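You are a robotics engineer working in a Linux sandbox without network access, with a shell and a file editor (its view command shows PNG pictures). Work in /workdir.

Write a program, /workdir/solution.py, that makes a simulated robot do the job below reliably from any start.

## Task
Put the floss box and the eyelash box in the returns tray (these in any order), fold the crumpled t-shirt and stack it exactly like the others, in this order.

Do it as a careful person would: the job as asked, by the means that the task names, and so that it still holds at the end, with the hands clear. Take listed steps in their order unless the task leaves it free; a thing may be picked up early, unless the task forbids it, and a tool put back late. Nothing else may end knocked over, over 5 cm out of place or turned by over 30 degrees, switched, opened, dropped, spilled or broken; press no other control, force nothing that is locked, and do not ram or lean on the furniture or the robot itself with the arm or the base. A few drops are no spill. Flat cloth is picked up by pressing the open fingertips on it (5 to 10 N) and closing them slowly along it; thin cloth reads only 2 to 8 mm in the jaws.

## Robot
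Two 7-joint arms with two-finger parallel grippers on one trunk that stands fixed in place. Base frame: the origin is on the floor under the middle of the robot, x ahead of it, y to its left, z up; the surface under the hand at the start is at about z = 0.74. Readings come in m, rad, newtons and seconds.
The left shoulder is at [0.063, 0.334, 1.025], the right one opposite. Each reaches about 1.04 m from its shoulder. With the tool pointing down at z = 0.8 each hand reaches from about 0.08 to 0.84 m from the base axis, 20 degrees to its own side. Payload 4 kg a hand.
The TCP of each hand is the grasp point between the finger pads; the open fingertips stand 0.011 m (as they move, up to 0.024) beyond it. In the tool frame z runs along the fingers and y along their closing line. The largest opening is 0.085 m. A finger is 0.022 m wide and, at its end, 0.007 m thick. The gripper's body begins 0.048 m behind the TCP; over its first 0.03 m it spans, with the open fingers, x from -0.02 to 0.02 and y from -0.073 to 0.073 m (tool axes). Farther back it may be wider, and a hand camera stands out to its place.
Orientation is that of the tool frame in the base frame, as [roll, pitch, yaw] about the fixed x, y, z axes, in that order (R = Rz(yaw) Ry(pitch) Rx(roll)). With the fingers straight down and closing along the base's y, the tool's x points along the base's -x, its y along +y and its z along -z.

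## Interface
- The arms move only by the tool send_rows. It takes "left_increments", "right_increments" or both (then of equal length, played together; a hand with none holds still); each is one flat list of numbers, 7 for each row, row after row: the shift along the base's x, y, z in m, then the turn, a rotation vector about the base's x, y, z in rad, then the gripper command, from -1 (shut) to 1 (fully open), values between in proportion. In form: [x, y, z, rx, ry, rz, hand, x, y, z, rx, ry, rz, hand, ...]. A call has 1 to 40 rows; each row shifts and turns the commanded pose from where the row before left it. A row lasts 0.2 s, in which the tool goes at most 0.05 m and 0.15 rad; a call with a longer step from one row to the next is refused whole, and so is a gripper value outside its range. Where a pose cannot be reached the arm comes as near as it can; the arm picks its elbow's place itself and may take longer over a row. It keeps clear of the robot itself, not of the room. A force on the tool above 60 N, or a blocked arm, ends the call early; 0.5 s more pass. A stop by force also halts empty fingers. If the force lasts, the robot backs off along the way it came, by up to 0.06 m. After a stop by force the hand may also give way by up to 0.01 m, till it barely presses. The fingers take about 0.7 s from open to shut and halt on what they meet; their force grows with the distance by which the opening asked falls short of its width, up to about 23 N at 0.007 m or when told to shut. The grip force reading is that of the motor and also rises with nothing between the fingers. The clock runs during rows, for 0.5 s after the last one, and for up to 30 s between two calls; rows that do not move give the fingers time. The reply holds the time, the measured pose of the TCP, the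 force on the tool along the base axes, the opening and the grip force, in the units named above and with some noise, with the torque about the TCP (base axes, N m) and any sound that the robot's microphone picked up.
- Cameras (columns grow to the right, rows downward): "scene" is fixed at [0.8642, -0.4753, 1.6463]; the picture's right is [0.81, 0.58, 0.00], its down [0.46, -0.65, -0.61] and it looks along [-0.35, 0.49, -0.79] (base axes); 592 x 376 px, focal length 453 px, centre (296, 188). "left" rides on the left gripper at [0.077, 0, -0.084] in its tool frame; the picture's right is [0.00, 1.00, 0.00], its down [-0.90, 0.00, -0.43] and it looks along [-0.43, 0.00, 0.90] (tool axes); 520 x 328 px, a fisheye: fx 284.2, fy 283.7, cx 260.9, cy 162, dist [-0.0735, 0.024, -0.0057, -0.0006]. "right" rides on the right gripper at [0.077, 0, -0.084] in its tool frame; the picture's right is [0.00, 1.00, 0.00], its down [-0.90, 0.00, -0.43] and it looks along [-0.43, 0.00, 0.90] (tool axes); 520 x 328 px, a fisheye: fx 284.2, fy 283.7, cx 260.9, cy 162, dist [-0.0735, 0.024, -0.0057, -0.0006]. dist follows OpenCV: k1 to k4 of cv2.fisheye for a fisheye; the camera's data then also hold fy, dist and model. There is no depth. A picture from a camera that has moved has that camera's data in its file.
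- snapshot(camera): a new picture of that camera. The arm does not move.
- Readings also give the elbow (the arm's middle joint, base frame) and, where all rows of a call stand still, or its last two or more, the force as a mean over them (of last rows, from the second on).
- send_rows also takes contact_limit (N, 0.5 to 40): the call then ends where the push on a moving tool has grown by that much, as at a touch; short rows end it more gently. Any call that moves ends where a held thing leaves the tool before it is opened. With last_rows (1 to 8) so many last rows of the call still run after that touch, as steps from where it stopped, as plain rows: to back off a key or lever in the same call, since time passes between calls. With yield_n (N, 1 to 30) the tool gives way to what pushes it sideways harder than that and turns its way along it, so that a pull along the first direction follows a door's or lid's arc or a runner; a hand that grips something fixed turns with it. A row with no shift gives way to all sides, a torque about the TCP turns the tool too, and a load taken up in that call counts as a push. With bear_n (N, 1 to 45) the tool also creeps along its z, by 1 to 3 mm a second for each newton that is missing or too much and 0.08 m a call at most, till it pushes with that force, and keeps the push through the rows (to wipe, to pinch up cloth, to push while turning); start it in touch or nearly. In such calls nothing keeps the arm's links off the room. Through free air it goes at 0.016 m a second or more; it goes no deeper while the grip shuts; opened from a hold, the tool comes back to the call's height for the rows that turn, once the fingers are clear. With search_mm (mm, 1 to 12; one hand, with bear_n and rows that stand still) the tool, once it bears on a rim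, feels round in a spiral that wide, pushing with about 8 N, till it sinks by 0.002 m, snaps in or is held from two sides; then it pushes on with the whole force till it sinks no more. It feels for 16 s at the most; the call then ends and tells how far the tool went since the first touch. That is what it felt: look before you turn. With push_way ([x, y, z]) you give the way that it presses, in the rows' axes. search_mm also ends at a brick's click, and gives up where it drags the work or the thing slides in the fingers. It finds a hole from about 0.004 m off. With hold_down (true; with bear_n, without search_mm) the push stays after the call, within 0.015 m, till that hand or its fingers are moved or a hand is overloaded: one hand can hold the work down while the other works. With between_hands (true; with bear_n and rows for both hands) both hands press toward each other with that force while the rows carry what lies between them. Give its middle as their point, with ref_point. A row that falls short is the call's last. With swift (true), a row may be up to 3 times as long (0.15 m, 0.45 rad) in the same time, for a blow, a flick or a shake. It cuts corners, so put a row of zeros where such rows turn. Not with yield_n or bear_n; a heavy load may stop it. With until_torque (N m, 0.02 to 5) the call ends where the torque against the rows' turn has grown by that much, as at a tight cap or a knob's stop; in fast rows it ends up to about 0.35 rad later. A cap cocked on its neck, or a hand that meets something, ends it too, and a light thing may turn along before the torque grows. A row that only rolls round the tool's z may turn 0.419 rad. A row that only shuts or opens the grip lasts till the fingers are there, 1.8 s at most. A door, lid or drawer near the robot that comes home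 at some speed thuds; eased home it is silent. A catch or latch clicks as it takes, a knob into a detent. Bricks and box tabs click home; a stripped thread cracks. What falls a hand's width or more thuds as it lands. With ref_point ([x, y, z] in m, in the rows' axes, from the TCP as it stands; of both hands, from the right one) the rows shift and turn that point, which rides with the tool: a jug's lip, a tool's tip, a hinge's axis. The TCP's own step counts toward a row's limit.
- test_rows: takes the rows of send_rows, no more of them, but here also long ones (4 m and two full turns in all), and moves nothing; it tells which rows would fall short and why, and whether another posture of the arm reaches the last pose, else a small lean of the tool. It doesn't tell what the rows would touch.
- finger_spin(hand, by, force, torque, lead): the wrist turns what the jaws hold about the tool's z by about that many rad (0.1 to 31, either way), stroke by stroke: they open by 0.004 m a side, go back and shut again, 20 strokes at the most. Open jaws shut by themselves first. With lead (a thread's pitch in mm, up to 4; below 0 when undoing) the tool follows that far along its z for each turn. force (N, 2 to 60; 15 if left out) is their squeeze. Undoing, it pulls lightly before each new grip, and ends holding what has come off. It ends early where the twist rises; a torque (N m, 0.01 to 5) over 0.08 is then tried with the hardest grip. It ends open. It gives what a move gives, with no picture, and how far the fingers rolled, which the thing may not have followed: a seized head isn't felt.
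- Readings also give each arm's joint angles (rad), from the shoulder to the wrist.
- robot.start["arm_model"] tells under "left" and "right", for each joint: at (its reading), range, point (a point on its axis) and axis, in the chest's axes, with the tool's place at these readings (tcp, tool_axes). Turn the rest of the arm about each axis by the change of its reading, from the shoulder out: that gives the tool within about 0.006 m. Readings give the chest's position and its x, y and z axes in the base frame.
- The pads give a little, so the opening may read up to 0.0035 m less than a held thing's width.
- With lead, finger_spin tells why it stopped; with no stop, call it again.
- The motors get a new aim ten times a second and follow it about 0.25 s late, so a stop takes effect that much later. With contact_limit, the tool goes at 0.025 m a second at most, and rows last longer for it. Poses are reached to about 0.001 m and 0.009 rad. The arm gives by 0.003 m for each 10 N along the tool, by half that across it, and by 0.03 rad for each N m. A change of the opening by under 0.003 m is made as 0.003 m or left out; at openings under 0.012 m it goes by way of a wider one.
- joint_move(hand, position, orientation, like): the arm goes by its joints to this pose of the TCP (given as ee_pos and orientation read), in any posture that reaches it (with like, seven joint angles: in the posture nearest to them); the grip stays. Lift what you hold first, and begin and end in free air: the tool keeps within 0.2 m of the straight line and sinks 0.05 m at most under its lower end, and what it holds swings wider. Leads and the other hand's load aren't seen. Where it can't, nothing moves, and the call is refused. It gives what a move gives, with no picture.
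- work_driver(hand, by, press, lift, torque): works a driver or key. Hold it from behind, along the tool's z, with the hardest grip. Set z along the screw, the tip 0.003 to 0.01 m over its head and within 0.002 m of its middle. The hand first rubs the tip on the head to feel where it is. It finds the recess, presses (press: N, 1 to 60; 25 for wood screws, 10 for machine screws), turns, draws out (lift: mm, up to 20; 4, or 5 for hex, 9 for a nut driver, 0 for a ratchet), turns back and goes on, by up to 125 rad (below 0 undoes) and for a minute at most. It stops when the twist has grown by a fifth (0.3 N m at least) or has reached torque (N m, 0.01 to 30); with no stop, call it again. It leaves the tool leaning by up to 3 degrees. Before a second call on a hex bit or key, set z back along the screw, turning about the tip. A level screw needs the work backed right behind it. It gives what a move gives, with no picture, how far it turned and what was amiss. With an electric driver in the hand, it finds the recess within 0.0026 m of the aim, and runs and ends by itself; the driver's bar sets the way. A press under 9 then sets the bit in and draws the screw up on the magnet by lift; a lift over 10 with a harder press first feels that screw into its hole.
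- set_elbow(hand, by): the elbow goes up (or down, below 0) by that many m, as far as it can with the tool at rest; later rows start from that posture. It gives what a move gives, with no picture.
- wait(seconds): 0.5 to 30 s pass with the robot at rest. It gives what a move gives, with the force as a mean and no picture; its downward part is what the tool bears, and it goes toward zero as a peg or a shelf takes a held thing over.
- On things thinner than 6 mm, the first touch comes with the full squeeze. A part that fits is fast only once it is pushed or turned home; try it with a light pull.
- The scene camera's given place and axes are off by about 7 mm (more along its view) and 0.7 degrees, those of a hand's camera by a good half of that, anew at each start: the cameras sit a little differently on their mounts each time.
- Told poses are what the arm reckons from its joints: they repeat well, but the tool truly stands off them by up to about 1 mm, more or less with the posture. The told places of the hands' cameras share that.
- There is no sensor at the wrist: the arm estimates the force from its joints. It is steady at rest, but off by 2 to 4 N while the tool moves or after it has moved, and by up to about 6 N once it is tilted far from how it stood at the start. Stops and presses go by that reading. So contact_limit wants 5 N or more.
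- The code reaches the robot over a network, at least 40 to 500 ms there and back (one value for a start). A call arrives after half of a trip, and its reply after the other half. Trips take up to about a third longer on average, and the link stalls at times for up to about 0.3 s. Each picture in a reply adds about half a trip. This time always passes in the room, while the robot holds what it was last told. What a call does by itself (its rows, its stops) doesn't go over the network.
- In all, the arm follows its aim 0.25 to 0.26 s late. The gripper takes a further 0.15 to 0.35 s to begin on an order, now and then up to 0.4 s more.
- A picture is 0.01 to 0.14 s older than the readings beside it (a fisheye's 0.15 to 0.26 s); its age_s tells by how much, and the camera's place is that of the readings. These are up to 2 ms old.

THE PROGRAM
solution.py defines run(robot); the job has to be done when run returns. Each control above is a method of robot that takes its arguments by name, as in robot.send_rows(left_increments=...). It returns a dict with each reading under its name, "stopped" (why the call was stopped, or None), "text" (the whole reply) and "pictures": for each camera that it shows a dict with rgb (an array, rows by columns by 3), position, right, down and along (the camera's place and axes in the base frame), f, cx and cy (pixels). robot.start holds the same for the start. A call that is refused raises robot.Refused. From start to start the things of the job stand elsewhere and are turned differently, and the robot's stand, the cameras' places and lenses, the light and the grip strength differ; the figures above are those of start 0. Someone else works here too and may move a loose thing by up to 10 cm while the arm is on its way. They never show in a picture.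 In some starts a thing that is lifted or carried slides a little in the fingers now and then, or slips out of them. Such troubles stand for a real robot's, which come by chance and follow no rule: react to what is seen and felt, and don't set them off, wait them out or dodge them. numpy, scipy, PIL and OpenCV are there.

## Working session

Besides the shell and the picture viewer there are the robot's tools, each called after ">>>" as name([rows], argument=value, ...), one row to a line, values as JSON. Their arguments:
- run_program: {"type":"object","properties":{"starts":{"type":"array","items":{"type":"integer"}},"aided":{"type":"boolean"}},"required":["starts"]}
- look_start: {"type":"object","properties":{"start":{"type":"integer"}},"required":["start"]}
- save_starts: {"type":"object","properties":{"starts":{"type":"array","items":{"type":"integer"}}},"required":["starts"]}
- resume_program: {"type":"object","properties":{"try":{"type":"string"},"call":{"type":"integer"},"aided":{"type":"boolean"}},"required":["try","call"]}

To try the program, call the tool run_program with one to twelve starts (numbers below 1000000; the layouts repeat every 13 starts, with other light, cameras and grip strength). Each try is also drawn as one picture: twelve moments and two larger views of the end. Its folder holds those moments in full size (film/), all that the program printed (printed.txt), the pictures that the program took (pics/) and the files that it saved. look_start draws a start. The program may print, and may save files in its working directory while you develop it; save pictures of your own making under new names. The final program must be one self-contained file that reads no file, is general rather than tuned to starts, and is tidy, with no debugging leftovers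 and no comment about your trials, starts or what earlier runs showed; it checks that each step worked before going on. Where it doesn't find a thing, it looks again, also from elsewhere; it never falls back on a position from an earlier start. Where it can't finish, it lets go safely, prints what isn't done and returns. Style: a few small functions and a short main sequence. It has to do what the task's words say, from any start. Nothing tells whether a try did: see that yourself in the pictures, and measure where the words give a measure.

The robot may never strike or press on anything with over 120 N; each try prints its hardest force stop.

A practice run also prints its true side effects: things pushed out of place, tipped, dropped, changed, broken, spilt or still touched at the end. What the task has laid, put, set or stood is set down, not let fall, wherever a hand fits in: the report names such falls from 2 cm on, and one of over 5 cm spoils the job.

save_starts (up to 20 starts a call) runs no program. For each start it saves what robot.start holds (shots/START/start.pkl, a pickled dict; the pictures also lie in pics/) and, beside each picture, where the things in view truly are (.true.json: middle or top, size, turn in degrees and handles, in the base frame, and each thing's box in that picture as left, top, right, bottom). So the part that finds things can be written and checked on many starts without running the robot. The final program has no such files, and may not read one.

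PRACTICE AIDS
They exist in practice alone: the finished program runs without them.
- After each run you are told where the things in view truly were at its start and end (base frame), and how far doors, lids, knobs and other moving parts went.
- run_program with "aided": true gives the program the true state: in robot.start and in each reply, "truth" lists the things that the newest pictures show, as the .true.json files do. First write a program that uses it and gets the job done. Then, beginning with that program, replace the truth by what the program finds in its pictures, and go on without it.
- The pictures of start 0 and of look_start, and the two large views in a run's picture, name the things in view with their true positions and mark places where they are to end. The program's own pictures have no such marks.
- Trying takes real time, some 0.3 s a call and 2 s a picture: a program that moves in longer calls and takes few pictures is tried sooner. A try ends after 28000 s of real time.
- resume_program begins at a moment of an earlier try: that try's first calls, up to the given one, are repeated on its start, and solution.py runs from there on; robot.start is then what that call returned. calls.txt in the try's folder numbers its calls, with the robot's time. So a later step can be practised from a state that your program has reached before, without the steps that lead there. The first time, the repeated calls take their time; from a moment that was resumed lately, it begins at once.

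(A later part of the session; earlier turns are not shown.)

View /workdir/tmp/z.png

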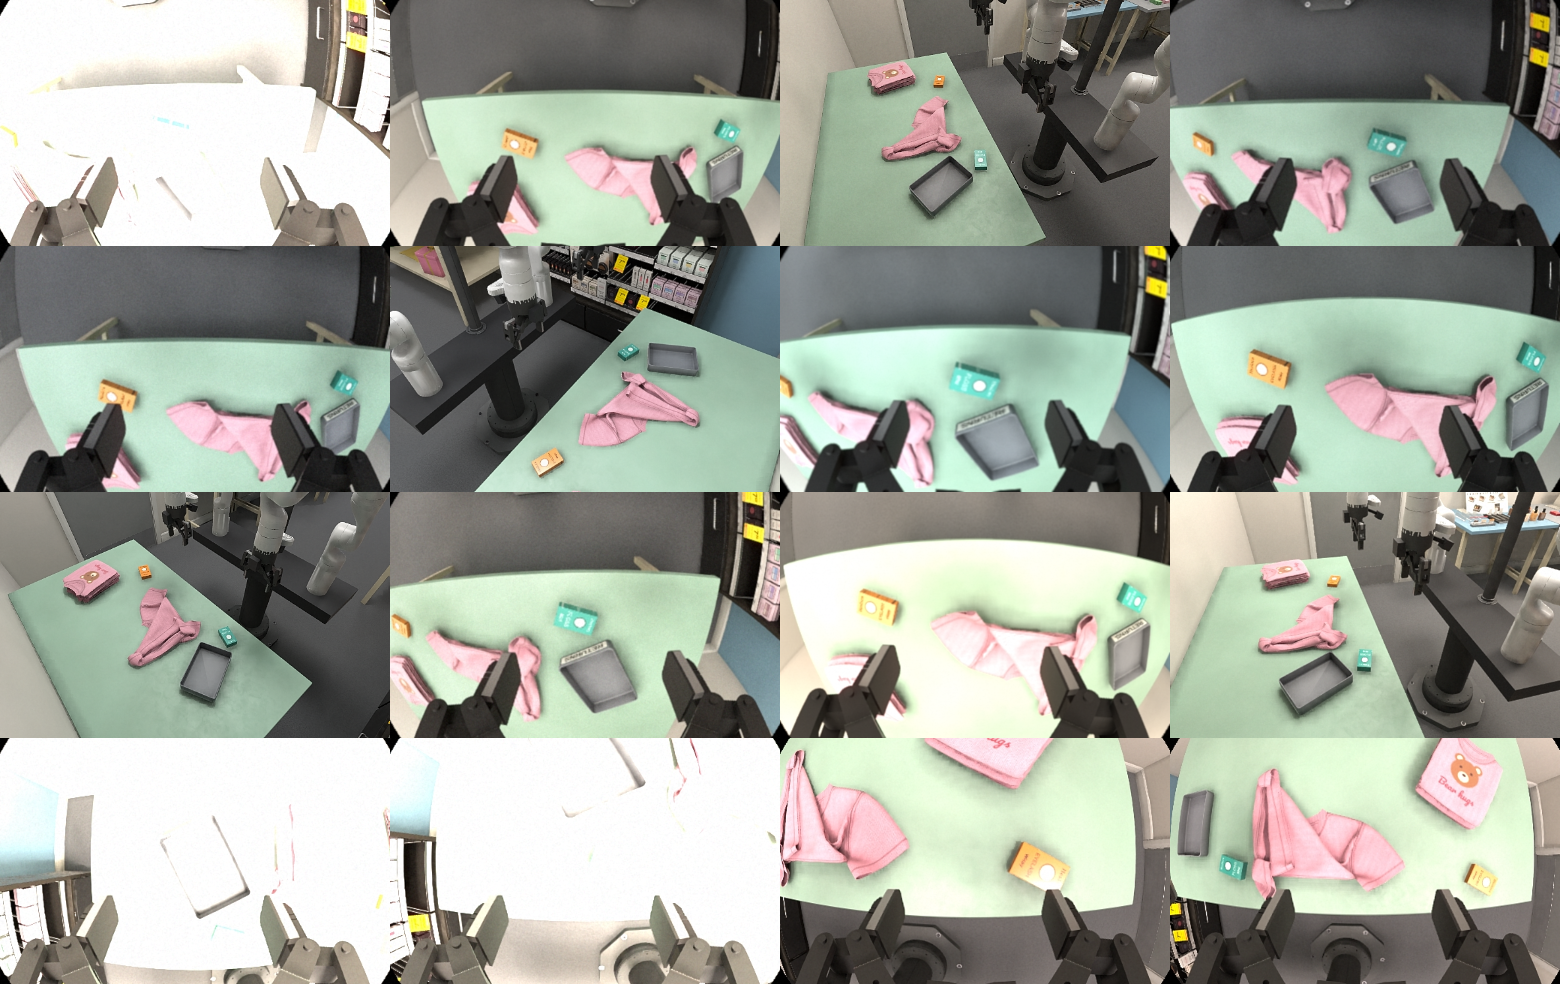

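```bash
cd /workdir; ls; ls dev runs | head -150; cat dev/lib.py
```

```text
dev
pics
runs
shots
solution.py
start0
tmp
dev:
__pycache__
kin.py
lib.py
multi.py
sheet.py
top.py
tops.py

runs:
002_start1
003_start0
004_start0
005_start0
006_start0
006_start3
007_start0
008_start0
009_start0
010_start0
011_start26
011_start39
011_start52
011_start65
011_start78
011_start91
012_start104
012_start117
012_start130
012_start143
012_start156
012_start169
012_start182
012_start195
012_start208
012_start221
012_start234
012_start247
013_start1
013_start10
013_start11
013_start12
013_start16
013_start2
013_start4
013_start5
013_start6
013_start7
013_start8
013_start9
import numpy as np, cv2, time, json
from scipy.spatial.transform import Rotation as Rot, Slerp
HANDS=('left','right')
TABLE=0.74
def unit(v):
    v=np.asarray(v,float); return v/np.linalg.norm(v)
def heading(deg): return np.array([np.cos(np.radians(deg)),np.sin(np.radians(deg)),0.])
def tool(yaw=0.,lean=0.,toward=None):
    """camera side toward yaw; fingers lean by `lean` degrees toward heading `toward`"""
    R=Rot.from_euler('z',yaw,degrees=True)*Rot.from_matrix(np.diag([1.,-1,-1]))
    t=heading(yaw if toward is None else toward)
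    return Rot.from_rotvec(np.radians(lean)*np.cross([0,0,-1.],t))*R
def grip_cmd(w): return float(np.clip(w/0.085*2-1,-1,1))
class Bot:
    def __init__(s,robot,grip=None):
        s.robot=robot; s.r=dict(robot.start)
        if "left_ee_pos" not in s.r: s.r=dict(robot.wait(seconds=0.5))
        s.g=grip or {h:(1. if s.r[h+'_grip_width']>0.08 else -1. if s.r[h+'_grip_width']<0.03 else grip_cmd(s.r[h+'_grip_width'])) for h in HANDS}
        s.t0=time.time()
    def pos(s,h): return np.array(s.r[h+'_ee_pos'])
    def rot(s,h): return Rot.from_euler('xyz',s.r[h+'_orientation'])
    def width(s,h): return s.r[h+'_grip_width']
    def force(s,h): return np.array(s.r[h+'_ft_force'])
    def take(s,r):
        s.r={**{k:v for k,v in s.r.items() if k.startswith(('left_','right_'))},**r}
        odd=[l for l in r['text'].split('\n') if not l.startswith(('left_','right_','clock','chest','left joints','right joints'))]
        if r['stopped'] or odd: print('   !',r['stopped'],odd)
        if 'out of reach' in r['text']: raise RuntimeError('short')
        return r
    def log(s,tag):
        print(f"[{s.r['clock']:.1f}s real {time.time()-s.t0:.0f}] {tag}:",*[f"{h[0]} p{s.pos(h).round(3).tolist()} w{s.width(h):.4f} F{s.force(h).tolist()} ff{s.r[h+'_finger_force']}" for h in HANDS],flush=True)
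    def joints(s):
        print('   q',*[s.r[h+'_joint angles'] for h in HANDS])
    def path(s,ways,speed=0.2,turn=0.6,**kw):
        """ways: list of {hand:(pos,rot[,grip])}, optional key 'n' or 'v'"""
        hs=[h for h in HANDS if any(h in w for w in ways)]
        cur={h:(s.pos(h),s.rot(h)) for h in hs}; rows={h:[] for h in hs}
        for w in ways:
            nxt={}; n=w.get('n',1); g0=dict(s.g)
            for h in hs:
                t=w.get(h,(None,None))
                p=cur[h][0] if t[0] is None else np.array(t[0],float); R=cur[h][1] if t[1] is None else t[1]
                if len(t)>2: s.g[h]=t[2]
                nxt[h]=(p,R)
                n=max(n,int(np.ceil(np.linalg.norm(p-cur[h][0])/(0.2*w.get('v',speed))-1e-6)),int(np.ceil((R*cur[h][1].inv()).magnitude()/(0.2*turn)-1e-6)))
            for h in hs:
                d=(nxt[h][0]-cur[h][0])/n; a=(nxt[h][1]*cur[h][1].inv()).as_rotvec()/n
                for k in range(n): rows[h].append([*d,*a,g0[h]+(s.g[h]-g0[h])*(k+1)/n])
            cur=nxt
        N=len(rows[hs[0]])
        for i in range(0,N,40):
            r=s.take(s.robot.send_rows(**{h+'_increments':[float(v) for row in rows[h][i:i+40] for v in row] for h in hs},**kw))
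            if r['stopped']: break
        return r
    def move(s,speed=0.2,n=1,kw={},**t): return s.path([{**t,'n':n}],speed,**kw)
    def jm(s,h,p,R,like=None):
        kw={} if like is None else {'like':[float(v) for v in like]}
        return s.take(s.robot.joint_move(hand=h,position=[float(v) for v in p],orientation=[float(v) for v in R.as_euler('xyz')],**kw))
    def snap(s,c):
        r=s.robot.snapshot(camera=c)
        if 'truth' in r: s.truth=r['truth']
        return r['pictures'][c]
    def wait(s,t): return s.take(s.robot.wait(seconds=t))
def axes(c): return np.array([c['right'],c['down'],c['along']],float)
def project(c,P):
    q=(np.asarray(P,float)-c['position'])@axes(c).T
    if c.get('model')=='fisheye':
        r=np.hypot(q[...,0],q[...,1])+1e-12; th=np.arctan2(r,q[...,2]); k=c['dist']; t2=th*th
        d=th*(1+t2*(k[0]+t2*(k[1]+t2*(k[2]+t2*k[3]))))/r
        d=np.where(th>1.4,1e3,d)
        return np.stack([c['cx']+c['f']*d*q[...,0],c['cy']+c['fy']*d*q[...,1]],-1)
    return np.stack([c['cx']+c['f']*q[...,0]/q[...,2],c['cy']+c['f']*q[...,1]/q[...,2]],-1)
def topview(c,z=TABLE,x=(0.4,1.1),y=(-0.6,0.6),res=0.001):
    """up = +x, left = +y"""
    X,Y=np.meshgrid(np.arange(x[1],x[0],-res),np.arange(y[1],y[0],-res),indexing='ij')
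    uv=project(c,np.stack([X,Y,np.full_like(X,z)],-1)).astype(np.float32)
    return cv2.remap(c['rgb'],uv[...,0],uv[...,1],cv2.INTER_CUBIC)
def loadpic(path):
    c=json.load(open(path[:-4]+'.json'))
    for k in ('position','right','down','along'): c[k]=np.array(c[k])
    c['rgb']=cv2.imread(path)[...,::-1].copy(); return c
def gridview(c,z=TABLE,x=(0.4,1.1),y=(-0.6,0.6),res=0.001):
    im=topview(c,z,x,y,res).copy()
    for a in np.arange(np.ceil(x[0]*10)/10,x[1],0.1):
        r=int(round((x[1]-a)/res)); cv2.putText(im,f'{a:.1f}',(2,r+4),0,0.4,(0,0,255),1)
        for b in np.arange(np.ceil(y[0]*10)/10,y[1],0.1):
            cc=int(round((y[1]-b)/res)); cv2.drawMarker(im,(cc,r),(0,0,255),cv2.MARKER_CROSS,7,1)
            cv2.putText(im,f'{b:.1f}',(cc-10,12),0,0.4,(0,0,255),1)
    return im
def reach_of(w):
    """how far the fingertips stand beyond the TCP at opening w"""
    return 0.0245-0.057*(1-np.sqrt(1-((w/2-0.0055)/0.057)**2))
def at_tip(tip,R,w=0.):
    """TCP for the fingertips' lowest point at height tip[2], middle over tip[:2]"""
    M=R.as_matrix(); p=np.array(tip,float)-M[:,2]*reach_of(w)
    p[2]+=0.011*abs(M[2,0])+(w/2+0.007)*abs(M[2,1])
    return p
def shirt(b):
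    for t in b.truth:
        if t['name']=='pink t-shirt':
            print('   shirt',t['own_corners'],'neck',t['neck'],'open',t['lies_open'],'top',t['top_z'],{k:v for k,v in t.items() if k not in('name','own_corners','neck','lies_open','top_z','centre','corners','box')}); return t
def things(b): return {t['name']:t for t in b.truth}
def wrap(a,period=360.): return (a+period/2)%period-period/2
def carry_box(b,h,c,yaw,w,to,to_yaw,lean=20):
    R=tool(yaw,lean); R2=tool(to_yaw,lean); up=np.array([0,0,0.06])
    p=at_tip([c[0],c[1],0.743],R,w); q=at_tip([to[0],to[1],to[2]+0.0035],R2,w)
    b.path([{h:(p+up*1.5,R,grip_cmd(w+0.025))},{h:(p,R),'v':0.12},{h:(None,None,-1.),'n':2},{h:(None,None),'n':2}],0.24,0.72); b.log('box grip')
    b.path([{h:(p+up,R)},{h:(q+up,R2)},{h:(q,R2),'v':0.1}],0.24,0.72); b.log('box down')
    b.path([{h:(None,None,grip_cmd(w+0.008)),'n':1},{h:(None,None),'n':2},{h:(q+up*2.5,R2)}],0.24)
def boxes_truth(b):
    b.truth=b.robot.start['truth']; T=things(b)
    b.jm('left',[0.55,0.33,1.05],tool(0,10),like=[0,0.6,0,1.3,0,1.2,0])
    b.jm('right',[0.55,-0.33,1.05],tool(0,10),like=[0,0.6,0,1.3,0,1.2,0])
    e=T['eyelash box']; f=T['floss box']; t=T['returns tray']; ty=wrap(t['yaw']+90,180); tc=np.array(t['centre']); tc[2]=0.744
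    spot=[0.555,-0.29,0.74]
    carry_box(b,'right',e['centre'],wrap(e['yaw']+90+70,180)-70,0.05,spot,-55,lean=0)
    b.move(right=([0.5,-0.5,1.05],tool(0,10)),speed=0.24)
    carry_box(b,'left',spot,-55,0.05,tc-0.04*heading(ty),ty-90)
    carry_box(b,'left',f['centre'],wrap(f['yaw']+90+70,180)-70,0.045,tc+0.039*heading(ty),ty)
def pinch(b,grabs,w=0.06,z=0.7405,hover=0.06):
    """grabs: {hand:(xy,R)}"""
    tips={h:np.array([g[0][0],g[0][1],g[0][2] if len(g[0])>2 else z]) for h,g in grabs.items()}
    b.path([{h:(at_tip(tips[h]+[0,0,hover],g[1],w),g[1],grip_cmd(w)) for h,g in grabs.items()}],0.24,0.72)
    b.path([{**{h:(at_tip(tips[h],g[1],w),g[1]) for h,g in grabs.items()},'v':0.15}]+[{h:(at_tip(tips[h],g[1],x),g[1],grip_cmd(x)) for h,g in grabs.items()} for x in np.linspace(w,0,5)[1:]]+[{**{h:(None,None) for h in grabs},'n':1}])
    b.log('pinched')
def pinch(b,grabs,w=0.04,z=0.7400,hover=0.05,steps=1):
    tips={h:np.array([g[0][0],g[0][1],g[0][2] if len(g[0])>2 else z]) for h,g in grabs.items()}
    b.path([{h:(at_tip(tips[h]+[0,0,hover],g[1],w),g[1],grip_cmd(w)) for h,g in grabs.items()}],0.24,0.72)
    b.path([{**{h:(at_tip(tips[h],g[1],w),g[1]) for h,g in grabs.items()},'v':0.13},{h:(None,None) for h in grabs}]+[{h:(None,None,grip_cmd(x)) for h,g in grabs.items()} for x in np.linspace(w,0,steps+1)[1:]])
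    b.log('pinched')
def tips(b,ways,speed=0.2,**kw):
    """ways give fingertip places"""
    out=[]
    for w in ways:
        out.append({k:((at_tip(v[0],v[1]),)+tuple(v[1:]) if k in HANDS else v) for k,v in w.items()})
    return b.path(out,speed,0.72,**kw)
def release(b,hs=HANDS,w=0.035,up=0.06,back=(0,0,0)):
    b.path([{h:(None,None,grip_cmd(w)) for h in hs},{h:(b.pos(h)+[0,0,up]+back,None) for h in hs}],0.24)
def survey(b,yc):
    b.move(left=([0.64,yc+0.13,1.1],tool(0,25),1.),right=([0.64,yc-0.13,1.1],tool(0,25),1.),speed=0.24,kw={'turn':0.72}); b.snap('left'); b.snap('right'); b.snap('scene'); b.log('survey')
    return shirt(b)
def arc(a,b_,h,k): 
    t=np.pi*k; p=np.array(a)+(np.array(b_)-np.array(a))*(1-np.cos(t))/2; p[2]+=h*np.sin(t); return p
def slerp(A,B,k): return Rot.from_rotvec(k*(B*A.inv()).as_rotvec())*A
def swing(b,mv,n=6,speed=0.2):
    """mv: {hand:(from,to,height,R0,R1)}"""
    tips(b,[{h:(arc(m[0],m[1],m[2],k/n),slerp(m[3],m[4],k/n)) for h,m in mv.items()} for k in range(1,n+1)],speed)
def look(b,yc,z=1.05,x=0.66,hs=HANDS):
    b.move(left=([x,yc+0.13,z],tool(0,25),1.),right=([x,yc-0.13,z],tool(0,25),1.),speed=0.24,kw={'turn':0.72})
    for h in hs: b.snap(h)
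    b.snap('scene'); b.log('look'); return shirt(b)
def turned(R,axis,deg): return Rot.from_rotvec(np.radians(deg)*unit(axis))*R

def start_no():
    import os,re
    return int(re.search(r'start(\d+)',os.getcwd()).group(1))
def pass1(b):
    b.move(left=([0.66,0.1,1.1],tool(0,25)),right=([0.6,-0.33,1.05],tool(0,25)),speed=0.24); b.snap('left')
    oc=np.array(shirt(b)['own_corners']); d=oc[0]-oc[2]; a=np.degrees(np.arctan2(d[1],d[0]))-55.6
    Q=Rot.from_euler('z',a,degrees=True); M=lambda p:(Q.apply(np.r_[p,0]-[0.688,-0.119,0])+oc[2])[:2]
    s2=M([0.638,0.205]); s1=M([0.682,-0.108])
    pinch(b,{'left':(s2,tool(a,0)),'right':(s1,tool(a+55,0))},w=0.06)
    yc=oc[2][1]+0.189
    b.path([{'left':([0.66,yc+0.17,0.95],tool(0,0)),'right':([0.66,yc-0.17,0.95],tool(30,0))},
            {'left':([0.72,yc+0.22,1.17],tool(0,35)),'right':([0.72,yc-0.22,1.17],tool(0,35))}],0.2); b.log('up')
    return yc
```

```bash
cd /workdir; cat solution.py; cat dev/kin.py dev/sheet.py dev/multi.py dev/tops.py; ls *.py; ls dev/*.py
```

```text
import sys; sys.path.insert(0,'/workdir/dev')
from lib import *
def run(robot):
    b=Bot(robot); T={}
    def snap(*cs):
        for c in cs:
            b.snap(c)
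            for t in b.truth: T[t['name']+str(round(t.get('centre',[0,0,0])[2],2))]=t
    b.jm('left',[0.62,0.33,1.1],tool(0,25),like=[0,0.6,0,1.3,0,1.2,0])
    b.jm('right',[0.62,-0.33,1.1],tool(0,25),like=[0,0.6,0,1.3,0,1.2,0])
    snap('left','right','left','right')
    for x,y,z in ((0.74,0.33,1.1),(0.74,0.12,1.1),(0.6,0.11,1.1),(0.56,0.3,0.95)):
        b.move(left=([x,y,z],tool(0,25)),right=([x,-y,z],tool(0,25)),speed=0.24); b.wait(0.5); snap('left','right')
    json.dump(list(T.values()),open('truth.json','w'))
    json.dump({k:v for k,v in b.r.items() if k.startswith(('left_','right_'))},open('read.json','w'))
import numpy as np, pickle
from scipy.spatial.transform import Rotation as Rot
from scipy.optimize import least_squares
class Kin:
    def __init__(s, model, chest):
        s.at=np.array(model['at']); s.rng=np.array(model['range']); s.pt=np.array(model['point'])+chest
        s.ax=np.array(model['axis']); s.ax/=np.linalg.norm(s.ax,axis=1)[:,None]
        s.tcp=np.array(model['tcp'])+chest; s.R=np.array(model['tool_axes']).T
    def fk(s,q,full=False):
        R=np.eye(3); t=np.zeros(3); pts=[]; axs=[]
        for i in range(7):
            pts.append(R@s.pt[i]+t); axs.append(R@s.ax[i])
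            k=s.ax[i]; a=q[i]-s.at[i]; K=np.array([[0,-k[2],k[1]],[k[2],0,-k[0]],[-k[1],k[0],0]])
            Ri=np.eye(3)+np.sin(a)*K+(1-np.cos(a))*K@K
            t=t+R@(s.pt[i]-Ri@s.pt[i]); R=R@Ri
        if full: return R@s.tcp+t, R@s.R, np.array(pts), np.array(axs)
        return R@s.tcp+t, R@s.R
    def ik(s,p,R,q0,w=0.003):
        def f(q):
            a,B=s.fk(q)
            return np.r_[a-p,0.3*Rot.from_matrix(B@R.T).as_rotvec(),w*(q-q0)]
        r=least_squares(f,np.clip(q0,s.rng[:,0]+1e-3,s.rng[:,1]-1e-3),bounds=(s.rng[:,0],s.rng[:,1]))
        return r.x,np.linalg.norm(r.fun[:6])
def load(i=0):
    s=pickle.load(open(f'/workdir/shots/{i}/start.pkl','rb'))
    return {h:Kin(s['arm_model'][h],np.array(s['chest position'])) for h in ('left','right')}
import sys,glob,cv2,numpy as np
sys.path.insert(0,'/workdir/dev')
from lib import *
# usage: sheet.py run [from] [to] [cols] [scale]
run=sorted(glob.glob(f'/workdir/runs/{sys.argv[1]}*'))[-1]
a=int(sys.argv[2]) if len(sys.argv)>2 else 1; b=int(sys.argv[3]) if len(sys.argv)>3 else 9999
cols=int(sys.argv[4]) if len(sys.argv)>4 else 3; sc=float(sys.argv[5]) if len(sys.argv)>5 else 1
fs=[f for f in sorted(glob.glob(run+'/pics/*.png')) if a<=int(f.split('/')[-1].split('_')[0])<=b]
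if len(sys.argv)>6: fs=[f for f in fs if any(k in f.split('/')[-1] for k in sys.argv[6].split(','))]
ims=[]
for f in fs:
    im=cv2.resize(cv2.imread(f),(int(592*sc),int(376*sc)),interpolation=cv2.INTER_AREA if sc<1 else cv2.INTER_CUBIC); cv2.putText(im,f.split('/')[-1][:-4],(4,14),0,0.5,(0,255,255),1); ims.append(im)
while len(ims)%cols: ims.append(ims[0]*0)
cv2.imwrite('/workdir/tmp/z.png',np.vstack([np.hstack(ims[i:i+cols]) for i in range(0,len(ims),cols)])); print(run,len(fs))
import sys,glob,cv2,numpy as np
# usage: multi.py RUN cam lastN [scale] : one row per start, the last N pictures of the cameras named
runs=sorted(glob.glob(f'/workdir/runs/{sys.argv[1]}_*'),key=lambda r:int(r.split('start')[-1])); n=int(sys.argv[3]); sc=float(sys.argv[4]) if len(sys.argv)>4 else 1
cols=int(sys.argv[5]) if len(sys.argv)>5 else n
ims=[]
for r in runs:
    fs=sorted([f for f in glob.glob(r+'/pics/*.png') if any(k in f.split('/')[-1] for k in sys.argv[2].split(','))])[-n:]
    for k in range(n):
        if k<len(fs):
            im=cv2.resize(cv2.imread(fs[k]),(int(592*sc),int(376*sc)),interpolation=cv2.INTER_AREA if sc<1 else cv2.INTER_CUBIC); cv2.putText(im,r.split('_')[-1]+' '+fs[k].split('/')[-1][:-4],(4,14),0,0.5,(255,0,0),1)
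        else: im=np.zeros((int(376*sc),int(592*sc),3),np.uint8)
        ims.append(im)
while len(ims)%cols: ims.append(ims[0]*0)
cv2.imwrite('/workdir/tmp/z.png',np.vstack([np.hstack(ims[i:i+cols]) for i in range(0,len(ims),cols)]))
import sys,glob
sys.path.insert(0,'/workdir/dev')
from lib import *
# usage: tops.py RUN cam skip count res rowsPerLine [starts] : top views of the pictures taken from above, one group per start
runs=sorted(glob.glob(f'/workdir/runs/{sys.argv[1]}_*'),key=lambda r:int(r.split('start')[-1])); skip,n=int(sys.argv[3]),int(sys.argv[4]); res=float(sys.argv[5]); per=int(sys.argv[6])
if len(sys.argv)>7: runs=[r for r in runs if r.split('start')[-1] in sys.argv[7].split(',')]
ims=[]
for r in runs:
    cs=[(f,loadpic(f)) for f in sorted(glob.glob(r+f'/pics/*_{sys.argv[2]}.png'))]
    cs=[(f,c) for f,c in cs if c['along'][2]<-0.97 and c['position'][2]>1.05][skip:skip+n]
    if not cs: continue
    for k in range(n):
        f,c=cs[min(k,len(cs)-1)]; im=topview(c,0.745,(0.45,0.98),(-0.23,0.37),res).copy()
        if k>=len(cs): im*=0
        cv2.putText(im,r.split('start')[-1]+' '+f.split('/')[-1][:3],(2,12),0,0.45,(0,0,255),1); ims.append(im)
cols=n*per
while len(ims)%cols: ims.append(ims[0]*0)
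cv2.imwrite('/workdir/tmp/z.png',np.vstack([np.hstack(ims[i:i+cols]) for i in range(0,len(ims),cols)])[...,::-1])
solution.py
dev/kin.py
dev/lib.py
dev/multi.py
dev/sheet.py
dev/top.py
dev/tops.py
```

View /workdir/start0/pics/000_scene.png

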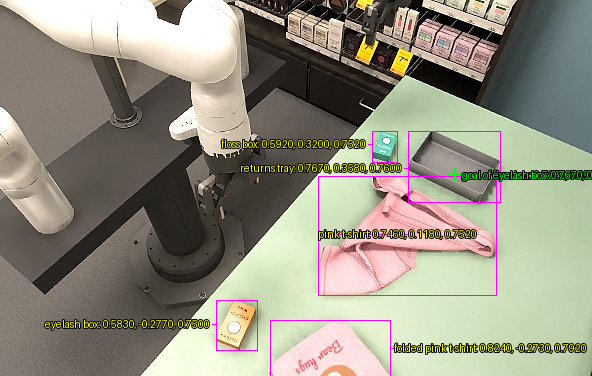

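```bash
cd /workdir; ls runs/012_start104 runs/012_start104/pics; cat runs/012_start104/printed.txt | cut -c1-400; cat runs/013_start1/truth.json; ls runs/013_start1/pics
```

```text
runs/012_start104:
calls.txt
film
film.png
pics
printed.txt
solution.py

runs/012_start104/pics:
000_left.json
000_left.png
000_right.json
000_right.png
000_scene.json
000_scene.png
021_left.json
021_left.png
031_left.json
031_left.png
032_right.json
032_right.png
033_scene.json
033_scene.png
040_left.json
040_left.png
041_right.json
041_right.png
042_scene.json
042_scene.png
046_left.json
046_left.png
047_right.json
047_right.png
048_scene.json
048_scene.png
054_right.json
054_right.png
059_left.json
059_left.png
060_right.json
060_right.png
061_scene.json
061_scene.png
068_left.json
068_left.png
073_left.json
073_left.png
074_right.json
074_right.png
075_scene.json
075_scene.png
[21.7s real 19] box grip: l p[0.55, 0.33, 1.05] w0.0851 F[-1.1, 0.0, 0.2] ff0.0 r p[0.583, -0.277, 0.764] w0.0487 F[-0.7, -0.6, 0.4] ff33.4
[23.9s real 22] box down: l p[0.55, 0.33, 1.05] w0.0851 F[-0.2, 0.3, 1.7] ff0.0 r p[0.555, -0.289, 0.765] w0.0487 F[1.1, 0.2, 0.5] ff33.2
[35.0s real 31] box grip: l p[0.55, -0.285, 0.767] w0.0487 F[0.9, 1.1, 0.9] ff33.5 r p[0.5, -0.5, 1.05] w0.0588 F[0.2, 0.2, 0.4] ff0.1
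[39.6s real 38] box down: l p[0.727, 0.365, 0.772] w0.0487 F[1.7, 2.7, 1.6] ff34.0 r p[0.5, -0.5, 1.05] w0.0588 F[-1.1, 0.5, 1.5] ff0.0
[46.1s real 45] box grip: l p[0.591, 0.327, 0.767] w0.0440 F[0.8, 3.4, 0.3] ff33.1 r p[0.5, -0.5, 1.05] w0.0588 F[0.2, 0.0, 1.0] ff0.1
[49.6s real 51] box down: l p[0.798, 0.359, 0.772] w0.0440 F[1.3, 1.7, -0.7] ff32.8 r p[0.5, -0.5, 1.05] w0.0588 F[0.7, -1.1, 0.1] ff0.2
   shirt [[0.893, 0.18, 0.762], [0.693, 0.121, 0.771], [0.688, -0.119, 0.741], [0.626, 0.206, 0.753]] neck [0.801, 0.107, 0.742] open 0.42 top 0.788 {}
[60.5s real 91] pinched: l p[0.639, 0.202, 0.764] w0.0028 F[0.4, -0.3, 8.3] ff33.7 r p[0.683, -0.107, 0.766] w0.0036 F[-2.0, -0.8, 10.3] ff28.4
[63.6s real 140] up: l p[0.719, 0.292, 1.164] w0.0028 F[0.0, -0.2, 1.2] ff34.0 r p[0.719, -0.151, 1.163] w0.0036 F[0.9, 1.4, 1.0] ff27.9
variant 0
[71.2s real 244] survey: l p[0.64, 0.199, 1.1] w0.0851 F[1.6, 0.0, 1.6] ff0.0 r p[0.64, -0.06, 1.099] w0.0851 F[1.7, 0.2, 1.1] ff0.0
   shirt [[0.826, 0.243, 0.742], [0.831, -0.083, 0.742], [0.529, -0.168, 0.748], [0.522, 0.308, 0.741]] neck [0.619, 0.072, 0.742] open 0.73 top 0.781 {}
[75.9s real 271] pinched: l p[0.804, 0.23, 0.768] w0.0028 F[0.0, -0.3, 3.8] ff33.4 r p[0.809, -0.07, 0.769] w0.0020 F[0.9, 1.1, 4.5] ff33.9
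[87.3s real 388] survey: l p[0.641, 0.2, 1.099] w0.0851 F[0.7, 1.6, -1.2] ff0.1 r p[0.64, -0.06, 1.1] w0.0848 F[0.0, 0.4, 1.0] ff0.1
   shirt [[0.924, 0.23, 0.742], [0.92, -0.077, 0.742], [0.562, -0.102, 0.756], [0.568, 0.263, 0.762]] neck [0.5, 0.069, 0.742] open 0.93 top 0.766 {}
[93.3s real 423] swept: l p[0.647, 0.336, 0.821] w0.0504 F[0.9, -0.2, 0.5] ff0.1 r p[0.657, -0.193, 0.821] w0.0501 F[-1.5, 1.6, 0.6] ff0.1
[95.5s real 431] survey: l p[0.64, 0.199, 1.1] w0.0851 F[2.6, 1.6, -0.7] ff0.1 r p[0.641, -0.061, 1.1] w0.0848 F[1.7, -0.9, -0.6] ff0.0
   shirt [[0.877, 0.209, 0.744], [0.955, -0.081, 0.742], [0.643, -0.234, 0.761], [0.564, 0.193, 0.755]] neck [0.535, -0.06, 0.742] open 0.91 top 0.766 {}
[106.1s real 490] pinched: l p[0.841, 0.203, 0.767] w0.0017 F[-0.6, 0.9, 3.9] ff33.9 r p[0.57, 0.173, 0.766] w0.0025 F[1.4, -0.3, 4.0] ff4.5
[109.1s real 528] over: l p[0.839, 0.016, 0.776] w0.0017 F[1.0, 1.7, -0.2] ff34.3 r p[0.576, 0.035, 0.777] w0.0017 F[1.5, -0.2, 1.0] ff33.5
[115.3s real 561] look: l p[0.62, 0.202, 1.05] w0.0851 F[1.4, 0.1, 0.0] ff0.1 r p[0.619, -0.061, 1.05] w0.0851 F[0.8, -0.1, 1.6] ff0.0
   shirt [[0.881, 0.008, 0.759], [0.96, -0.08, 0.742], [0.648, -0.226, 0.761], [0.567, 0.049, 0.756]] neck [0.536, -0.053, 0.742] open 0.74 top 0.766 {}
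[128.8s real 626] pinched: l p[0.654, -0.207, 0.768] w0.0039 F[0.8, 1.3, 4.6] ff7.9 r p[0.924, -0.074, 0.768] w0.0039 F[1.2, 0.7, 4.0] ff8.2
[131.3s real 651] over: l p[0.659, 0.007, 0.777] w0.0036 F[-0.2, 1.4, 1.5] ff6.7 r p[0.922, -0.114, 0.774] w0.0039 F[0.8, 0.0, 2.1] ff8.8
[138.6s real 680] look: l p[0.62, 0.199, 1.05] w0.0851 F[0.2, 2.2, 0.8] ff0.1 r p[0.62, -0.06, 1.05] w0.0851 F[0.4, -1.0, 1.3] ff0.2
   shirt [[0.892, -0.026, 0.759], [0.952, -0.131, 0.749], [0.654, -0.008, 0.763], [0.585, 0.059, 0.756]] neck [0.539, -0.037, 0.742] open 0.56 top 0.774 {}
[{"name": "floss box", "centre": [0.56, 0.291, 0.752], "size": [0.045, 0.024, 0.08], "yaw": -7.0, "tilt": 90, "foot_top_z": [0.74, 0.764]}, {"name": "returns", "top": [0.754, 0.329, 0.744], "size": [0.124, 0.184], "yaw": -75.0}, {"name": "eyelash box", "centre": [0.607, -0.238, 0.75], "size": [0.05, 0.02, 0.085], "yaw": 172.0, "tilt": 90, "foot_top_z": [0.74, 0.76]}, {"name": "pink t-shirt", "centre": [0.715, 0.03, 0.752], "corners": [[0.592, 0.105, 0.747], [0.692, -0.162, 0.766], [0.771, -0.214, 0.742], [0.851, 0.192, 0.751]], "top_z": 0.788, "own_corners": [[0.812, 0.156, 0.763], [0.667, 0.007, 0.771], [0.78, -0.206, 0.741], [0.568, 0.048, 0.753]], "lies_open": 0.42, "neck": [0.769, 0.047, 0.742]}, {"name": "folded pink t-shirt", "centre": [0.821, -0.352, 0.792], "size": [0.189, 0.229, 0.021], "yaw": -107.0, "tilt": 0, "foot_top_z": [0.782, 0.802]}, {"name": "returns tray", "centre": [0.754, 0.329, 0.76], "size": [0.13, 0.19, 0.04], "yaw": -75.0, "tilt": 0, "foot_top_z": [0.74, 0.78]}, {"name": "folded pink t-shirt", "centre": [0.819, -0.355, 0.771], "size": [0.189, 0.229, 0.021], "yaw": -106.0, "tilt": 0, "foot_top_z": [0.758, 0.783]}, {"name": "folded pink t-shirt", "centre": [0.823, -0.36, 0.75], "size": [0.189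, 0.229, 0.021], "yaw": -108.0, "tilt": 0, "foot_top_z": [0.738, 0.762]}]000_left.json
000_left.png
000_right.json
000_right.png
000_scene.json
000_scene.png
005_left.json
005_left.png
006_right.json
006_right.png
007_left.json
007_left.png
008_right.json
008_right.png
011_left.json
011_left.png
012_right.json
012_right.png
016_left.json
016_left.png
017_right.json
017_right.png
020_left.json
020_left.png
021_right.json
021_right.png
025_left.json
025_left.png
026_right.json
026_right.png
```

```bash
cd /workdir; cat runs/012_start104/solution.py; echo -------; cat runs/010_start0/solution.py; echo ------; cat runs/009_start0/solution.py
```

```text
import sys; sys.path.insert(0,'/workdir/dev')
from lib import *
def frame(t):
    oc=np.array(t['own_corners']); m=(oc[0]+oc[1])/2; u=np.array(t['neck'])-m; u[2]=0; u=unit(u); v=np.array([u[1],-u[0],0]); m[2]=0
    return lambda s,t,z=0.74:m+s*u+t*v+[0,0,z]
def run(robot):
    V=start_no()//13-8
    b=Bot(robot); boxes_truth(b); yc=pass1(b)
    two=lambda x,z,hw,lean:{'left':([x,yc+hw,z],tool(0,lean)),'right':([x,yc-hw,z],tool(0,lean))}
    print('variant',V)
    tips(b,[two(0.80,1.04,0.22,35),two(0.78,1.0,0.22,35),two(0.53,0.765,0.22,10),two(0.52,0.748,0.22,10)]); release(b)
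    oc=np.array(survey(b,yc)['own_corners']); A,B=sorted(oc[:2],key=lambda p:-p[1])
    pinch(b,{'left':(A[:2]+[-0.012,-0.01],tool(0,25)),'right':(B[:2]+[-0.012,0.01],tool(0,25))},w=0.035,z=0.7395)
    hw=0.147
    tips(b,[two(0.66,1.0,hw,25),two(0.52,1.17,hw,25),two(0.44,1.17,hw,25),two(0.44,0.98,hw,25),two(0.66,0.80,hw,25),two(0.90,0.77,hw,35),two(0.91,0.745,hw,35)],0.24 if V<6 else 0.14)
    release(b,w=0.03); F=frame(survey(b,yc)); K=V%6
    S={'left':1,'right':-1}
    if K<2:
        w,z=((0.05,0.7445),(0.0,0.7425))[K]
        P=lambda s,t,z:{h:(at_tip(F(s,g*t,z),tool(g*61,0),w),tool(g*61,0),grip_cmd(w)) for h,g in S.items()}
        b.path([P(0.335,0.135,0.8),{**P(0.335,0.135,z),'v':0.1},{**P(0.275,0.255,z),'v':0.08},P(0.27,0.265,0.8)],0.24,0.72); b.log('swept')
    else:
        t,r,ang={2:(0.135,0.18,70),3:(0.15,0.2,90),4:(0.135,0.4,90),5:(0.15,0.16,55)}[K]
        s=0.445-(t-0.055)*0.55-0.012
        pinch(b,{h:(F(s,g*t)[:2],tool(g*61,0)) for h,g in S.items()},w=0.032,z=0.7395)
        W=lambda k,lift=0:{h:(F(s-0.004-k*r*(1-np.cos(np.radians(ang)))*(0.5 if K==4 else 1),g*t,0.745+k*r*np.sin(np.radians(ang))*0.95+lift),tool(g*61,0 if K!=4 else 20*k,0)) for h,g in S.items()}
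        tips(b,[W(0.5,0.02),W(1)],0.15); b.snap('scene'); b.snap('left'); b.log('lifted')
        tips(b,[W(0.5,0.02),W(0.1,0.01),W(0)],0.12); release(b,w=0.025)
    t=survey(b,yc); F=frame(t); oc=np.array(t['own_corners'])
    for g,near,far in ((1,'right','left'),(-1,'left','right')):
        w=0.03; tf=0.09
        tip=max(oc[2:],key=lambda p:g*p[1]); cor=max(oc[:2],key=lambda p:g*p[1]); yl=F(0.2,g*tf)[1]
        ps=np.array([tip[0]+0.022,tip[1]-g*0.018,0.7395]); ph=np.array([cor[0]-0.022,cor[1]-g*0.008,0.7395])
        Rs=tool(g*10,42); Rh=tool(-g*10,38)
        b.move(**{far:([0.8,yc+g*0.2,0.92],Rh),near:([0.56,yc,0.92],Rs)},speed=0.24,kw={'turn':0.72})
        pinch(b,{near:(ps,Rs),far:(ph,Rh)},w=w)
        ways=[]
        for k in (0.5,1):
            W={}
            for h,p,R0,R1 in ((near,ps,Rs,turned(tool(0,25),[1,0,0],g*(35 if V%2 else 10))),(far,ph,Rh,tool(-g*12,42))):
                d=abs(p[1]-yl)-w/2; q=p.copy(); q[1]=yl+g*w/2-g*(d-0.008); q[2]=0.752
                x=p+(q-p)*k; x[2]=0.752 if k==1 else 0.745+0.65*d
                W[h]=(x,slerp(R0,R1,k))
            ways.append(W)
        tips(b,ways,0.15); b.log('over'); b.snap(near)
        release(b,w=0.02,up=0.05,back=(0,-g*0.025,0))
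        b.move(**{far:([0.75,yc+g*0.2,0.95],None)},speed=0.24)
        t=look(b,yc,x=0.62); oc=np.array(t['own_corners'])
-------
import sys; sys.path.insert(0,'/workdir/dev')
from lib import *
def run(robot):
    b=Bot(robot)
    yc=(b.pos('left')[1]+b.pos('right')[1])/2
    two=lambda x,z,hw,lean:{'left':([x,yc+hw,z],tool(0,lean)),'right':([x,yc-hw,z],tool(0,lean))}
    tips(b,[two(0.77,1.04,0.225,35),two(0.74,1.0,0.225,35),two(0.60,0.90,0.225,35),two(0.455,0.875,0.225,35),two(0.44,0.78,0.23,35)]); b.log('beyond'); b.snap('scene'); b.snap('left'); b.snap('right'); shirt(b)
    tips(b,[two(0.45,0.752,0.235,35),two(0.515,0.746,0.24,35)],0.15); b.log('laid'); b.snap('scene'); shirt(b)
    release(b)
    oc=np.array(look(b,yc,1.08,0.6)['own_corners'])
    A,B=sorted(oc[:2],key=lambda p:-p[1])
    pinch(b,{'left':(A[:2]+[-0.012,-0.006],tool(0,25)),'right':(B[:2]+[-0.012,0.006],tool(0,25))},w=0.03,z=0.7392)
    b.snap('left'); b.snap('right')
    hw=(A[1]-B[1])/2-0.006
    tips(b,[two(A[0]+0.02,0.755,hw,25),two(0.895,0.755,hw,35),two(0.90,0.743,hw,35)],0.15); b.log('drawn'); b.snap('scene'); shirt(b)
    release(b,w=0.025)
    look(b,yc,1.08,0.6)
------
import sys; sys.path.insert(0,'/workdir/dev')
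from lib import *
def run(robot):
    b=Bot(robot)
    yc=0.065; xh=0.925
    mv={}
    for s,h in ((1,'left'),(-1,'right')):
        a=np.array([xh-0.014,yc+s*0.062,0.739]); R0=tool(-s*35,43)
        mv[h]=(a,np.array([0.54,a[1],0.772]),0.12,R0,tool(-s*25,55))
    pinch(b,{h:(m[0],m[3]) for h,m in mv.items()},w=0.045); b.joints(); b.snap('left'); b.snap('right')
    swing(b,mv,8,0.2); b.log('half'); b.snap('scene'); b.snap('left'); b.snap('right')
    release(b,w=0.03,up=0.05,back=(-0.03,0,0))
    b.move(left=([0.55,0.25,1.0],tool(0,25),1.),right=([0.58,yc,1.0],tool(20,25),1.),speed=0.24,kw={'turn':0.72})
    b.snap('right'); b.snap('left'); b.snap('scene'); t=shirt(b); print(t['corners'])
    xf=sorted(c[0] for c in t['corners'])[-2]
    R=tool(90,22)
    pinch(b,{'right':([xf-0.008,yc,0.739],R)},w=0.06,hover=0.07); b.snap('right'); b.snap('scene')
    c=np.array([0.824,-0.273,0.802]); a=-21; u=heading(a); up=np.array([0,0,1.])
    Rt=lambda lean:turned(turned(R,[0,-1,0],lean),up,a)
    tips(b,[{'right':([xf-0.06,yc,0.88],R)},{'right':([xf-0.08,yc,1.04],R)}],0.15); b.log('hang'); b.snap('scene'); b.snap('left'); shirt(b)
    tips(b,[{'right':(c+0.13*u+0.27*up,Rt(60))}],0.2); b.log('above'); b.joints(); b.snap('scene'); b.snap('right'); shirt(b)
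    tips(b,[{'right':(c+0.14*u+0.2*up,Rt(65))},{'right':(c+0.03*u+0.11*up,Rt(70))}],0.12); b.snap('scene')
    tips(b,[{'right':(c-0.085*u+0.008*up,Rt(75))}],0.12); b.log('laid'); b.joints(); b.snap('scene'); b.snap('right'); shirt(b)
    b.path([{'right':(None,None,grip_cmd(0.025))},{'right':(b.pos('right')-0.07*u+0.005*up,None),'v':0.1},{'right':(b.pos('right')-0.09*u+0.1*up,None)},{'right':([0.76,-0.27,1.05],tool(0,25),1.)}],0.24,0.72)
    b.snap('right'); b.snap('scene'); print(shirt(b))
    b.move(right=([0.62,-0.22,0.88],tool(-15,75)),speed=0.24); b.snap('right')
```

```bash
cd /workdir; python dev/sheet.py 013_start1 0 30 3 0.9; ls runs/013_start1
```

```text
/workdir/runs/013_start16 15
calls.txt
film
film.png
pics
printed.txt
read.json
solution.py
truth.json
```

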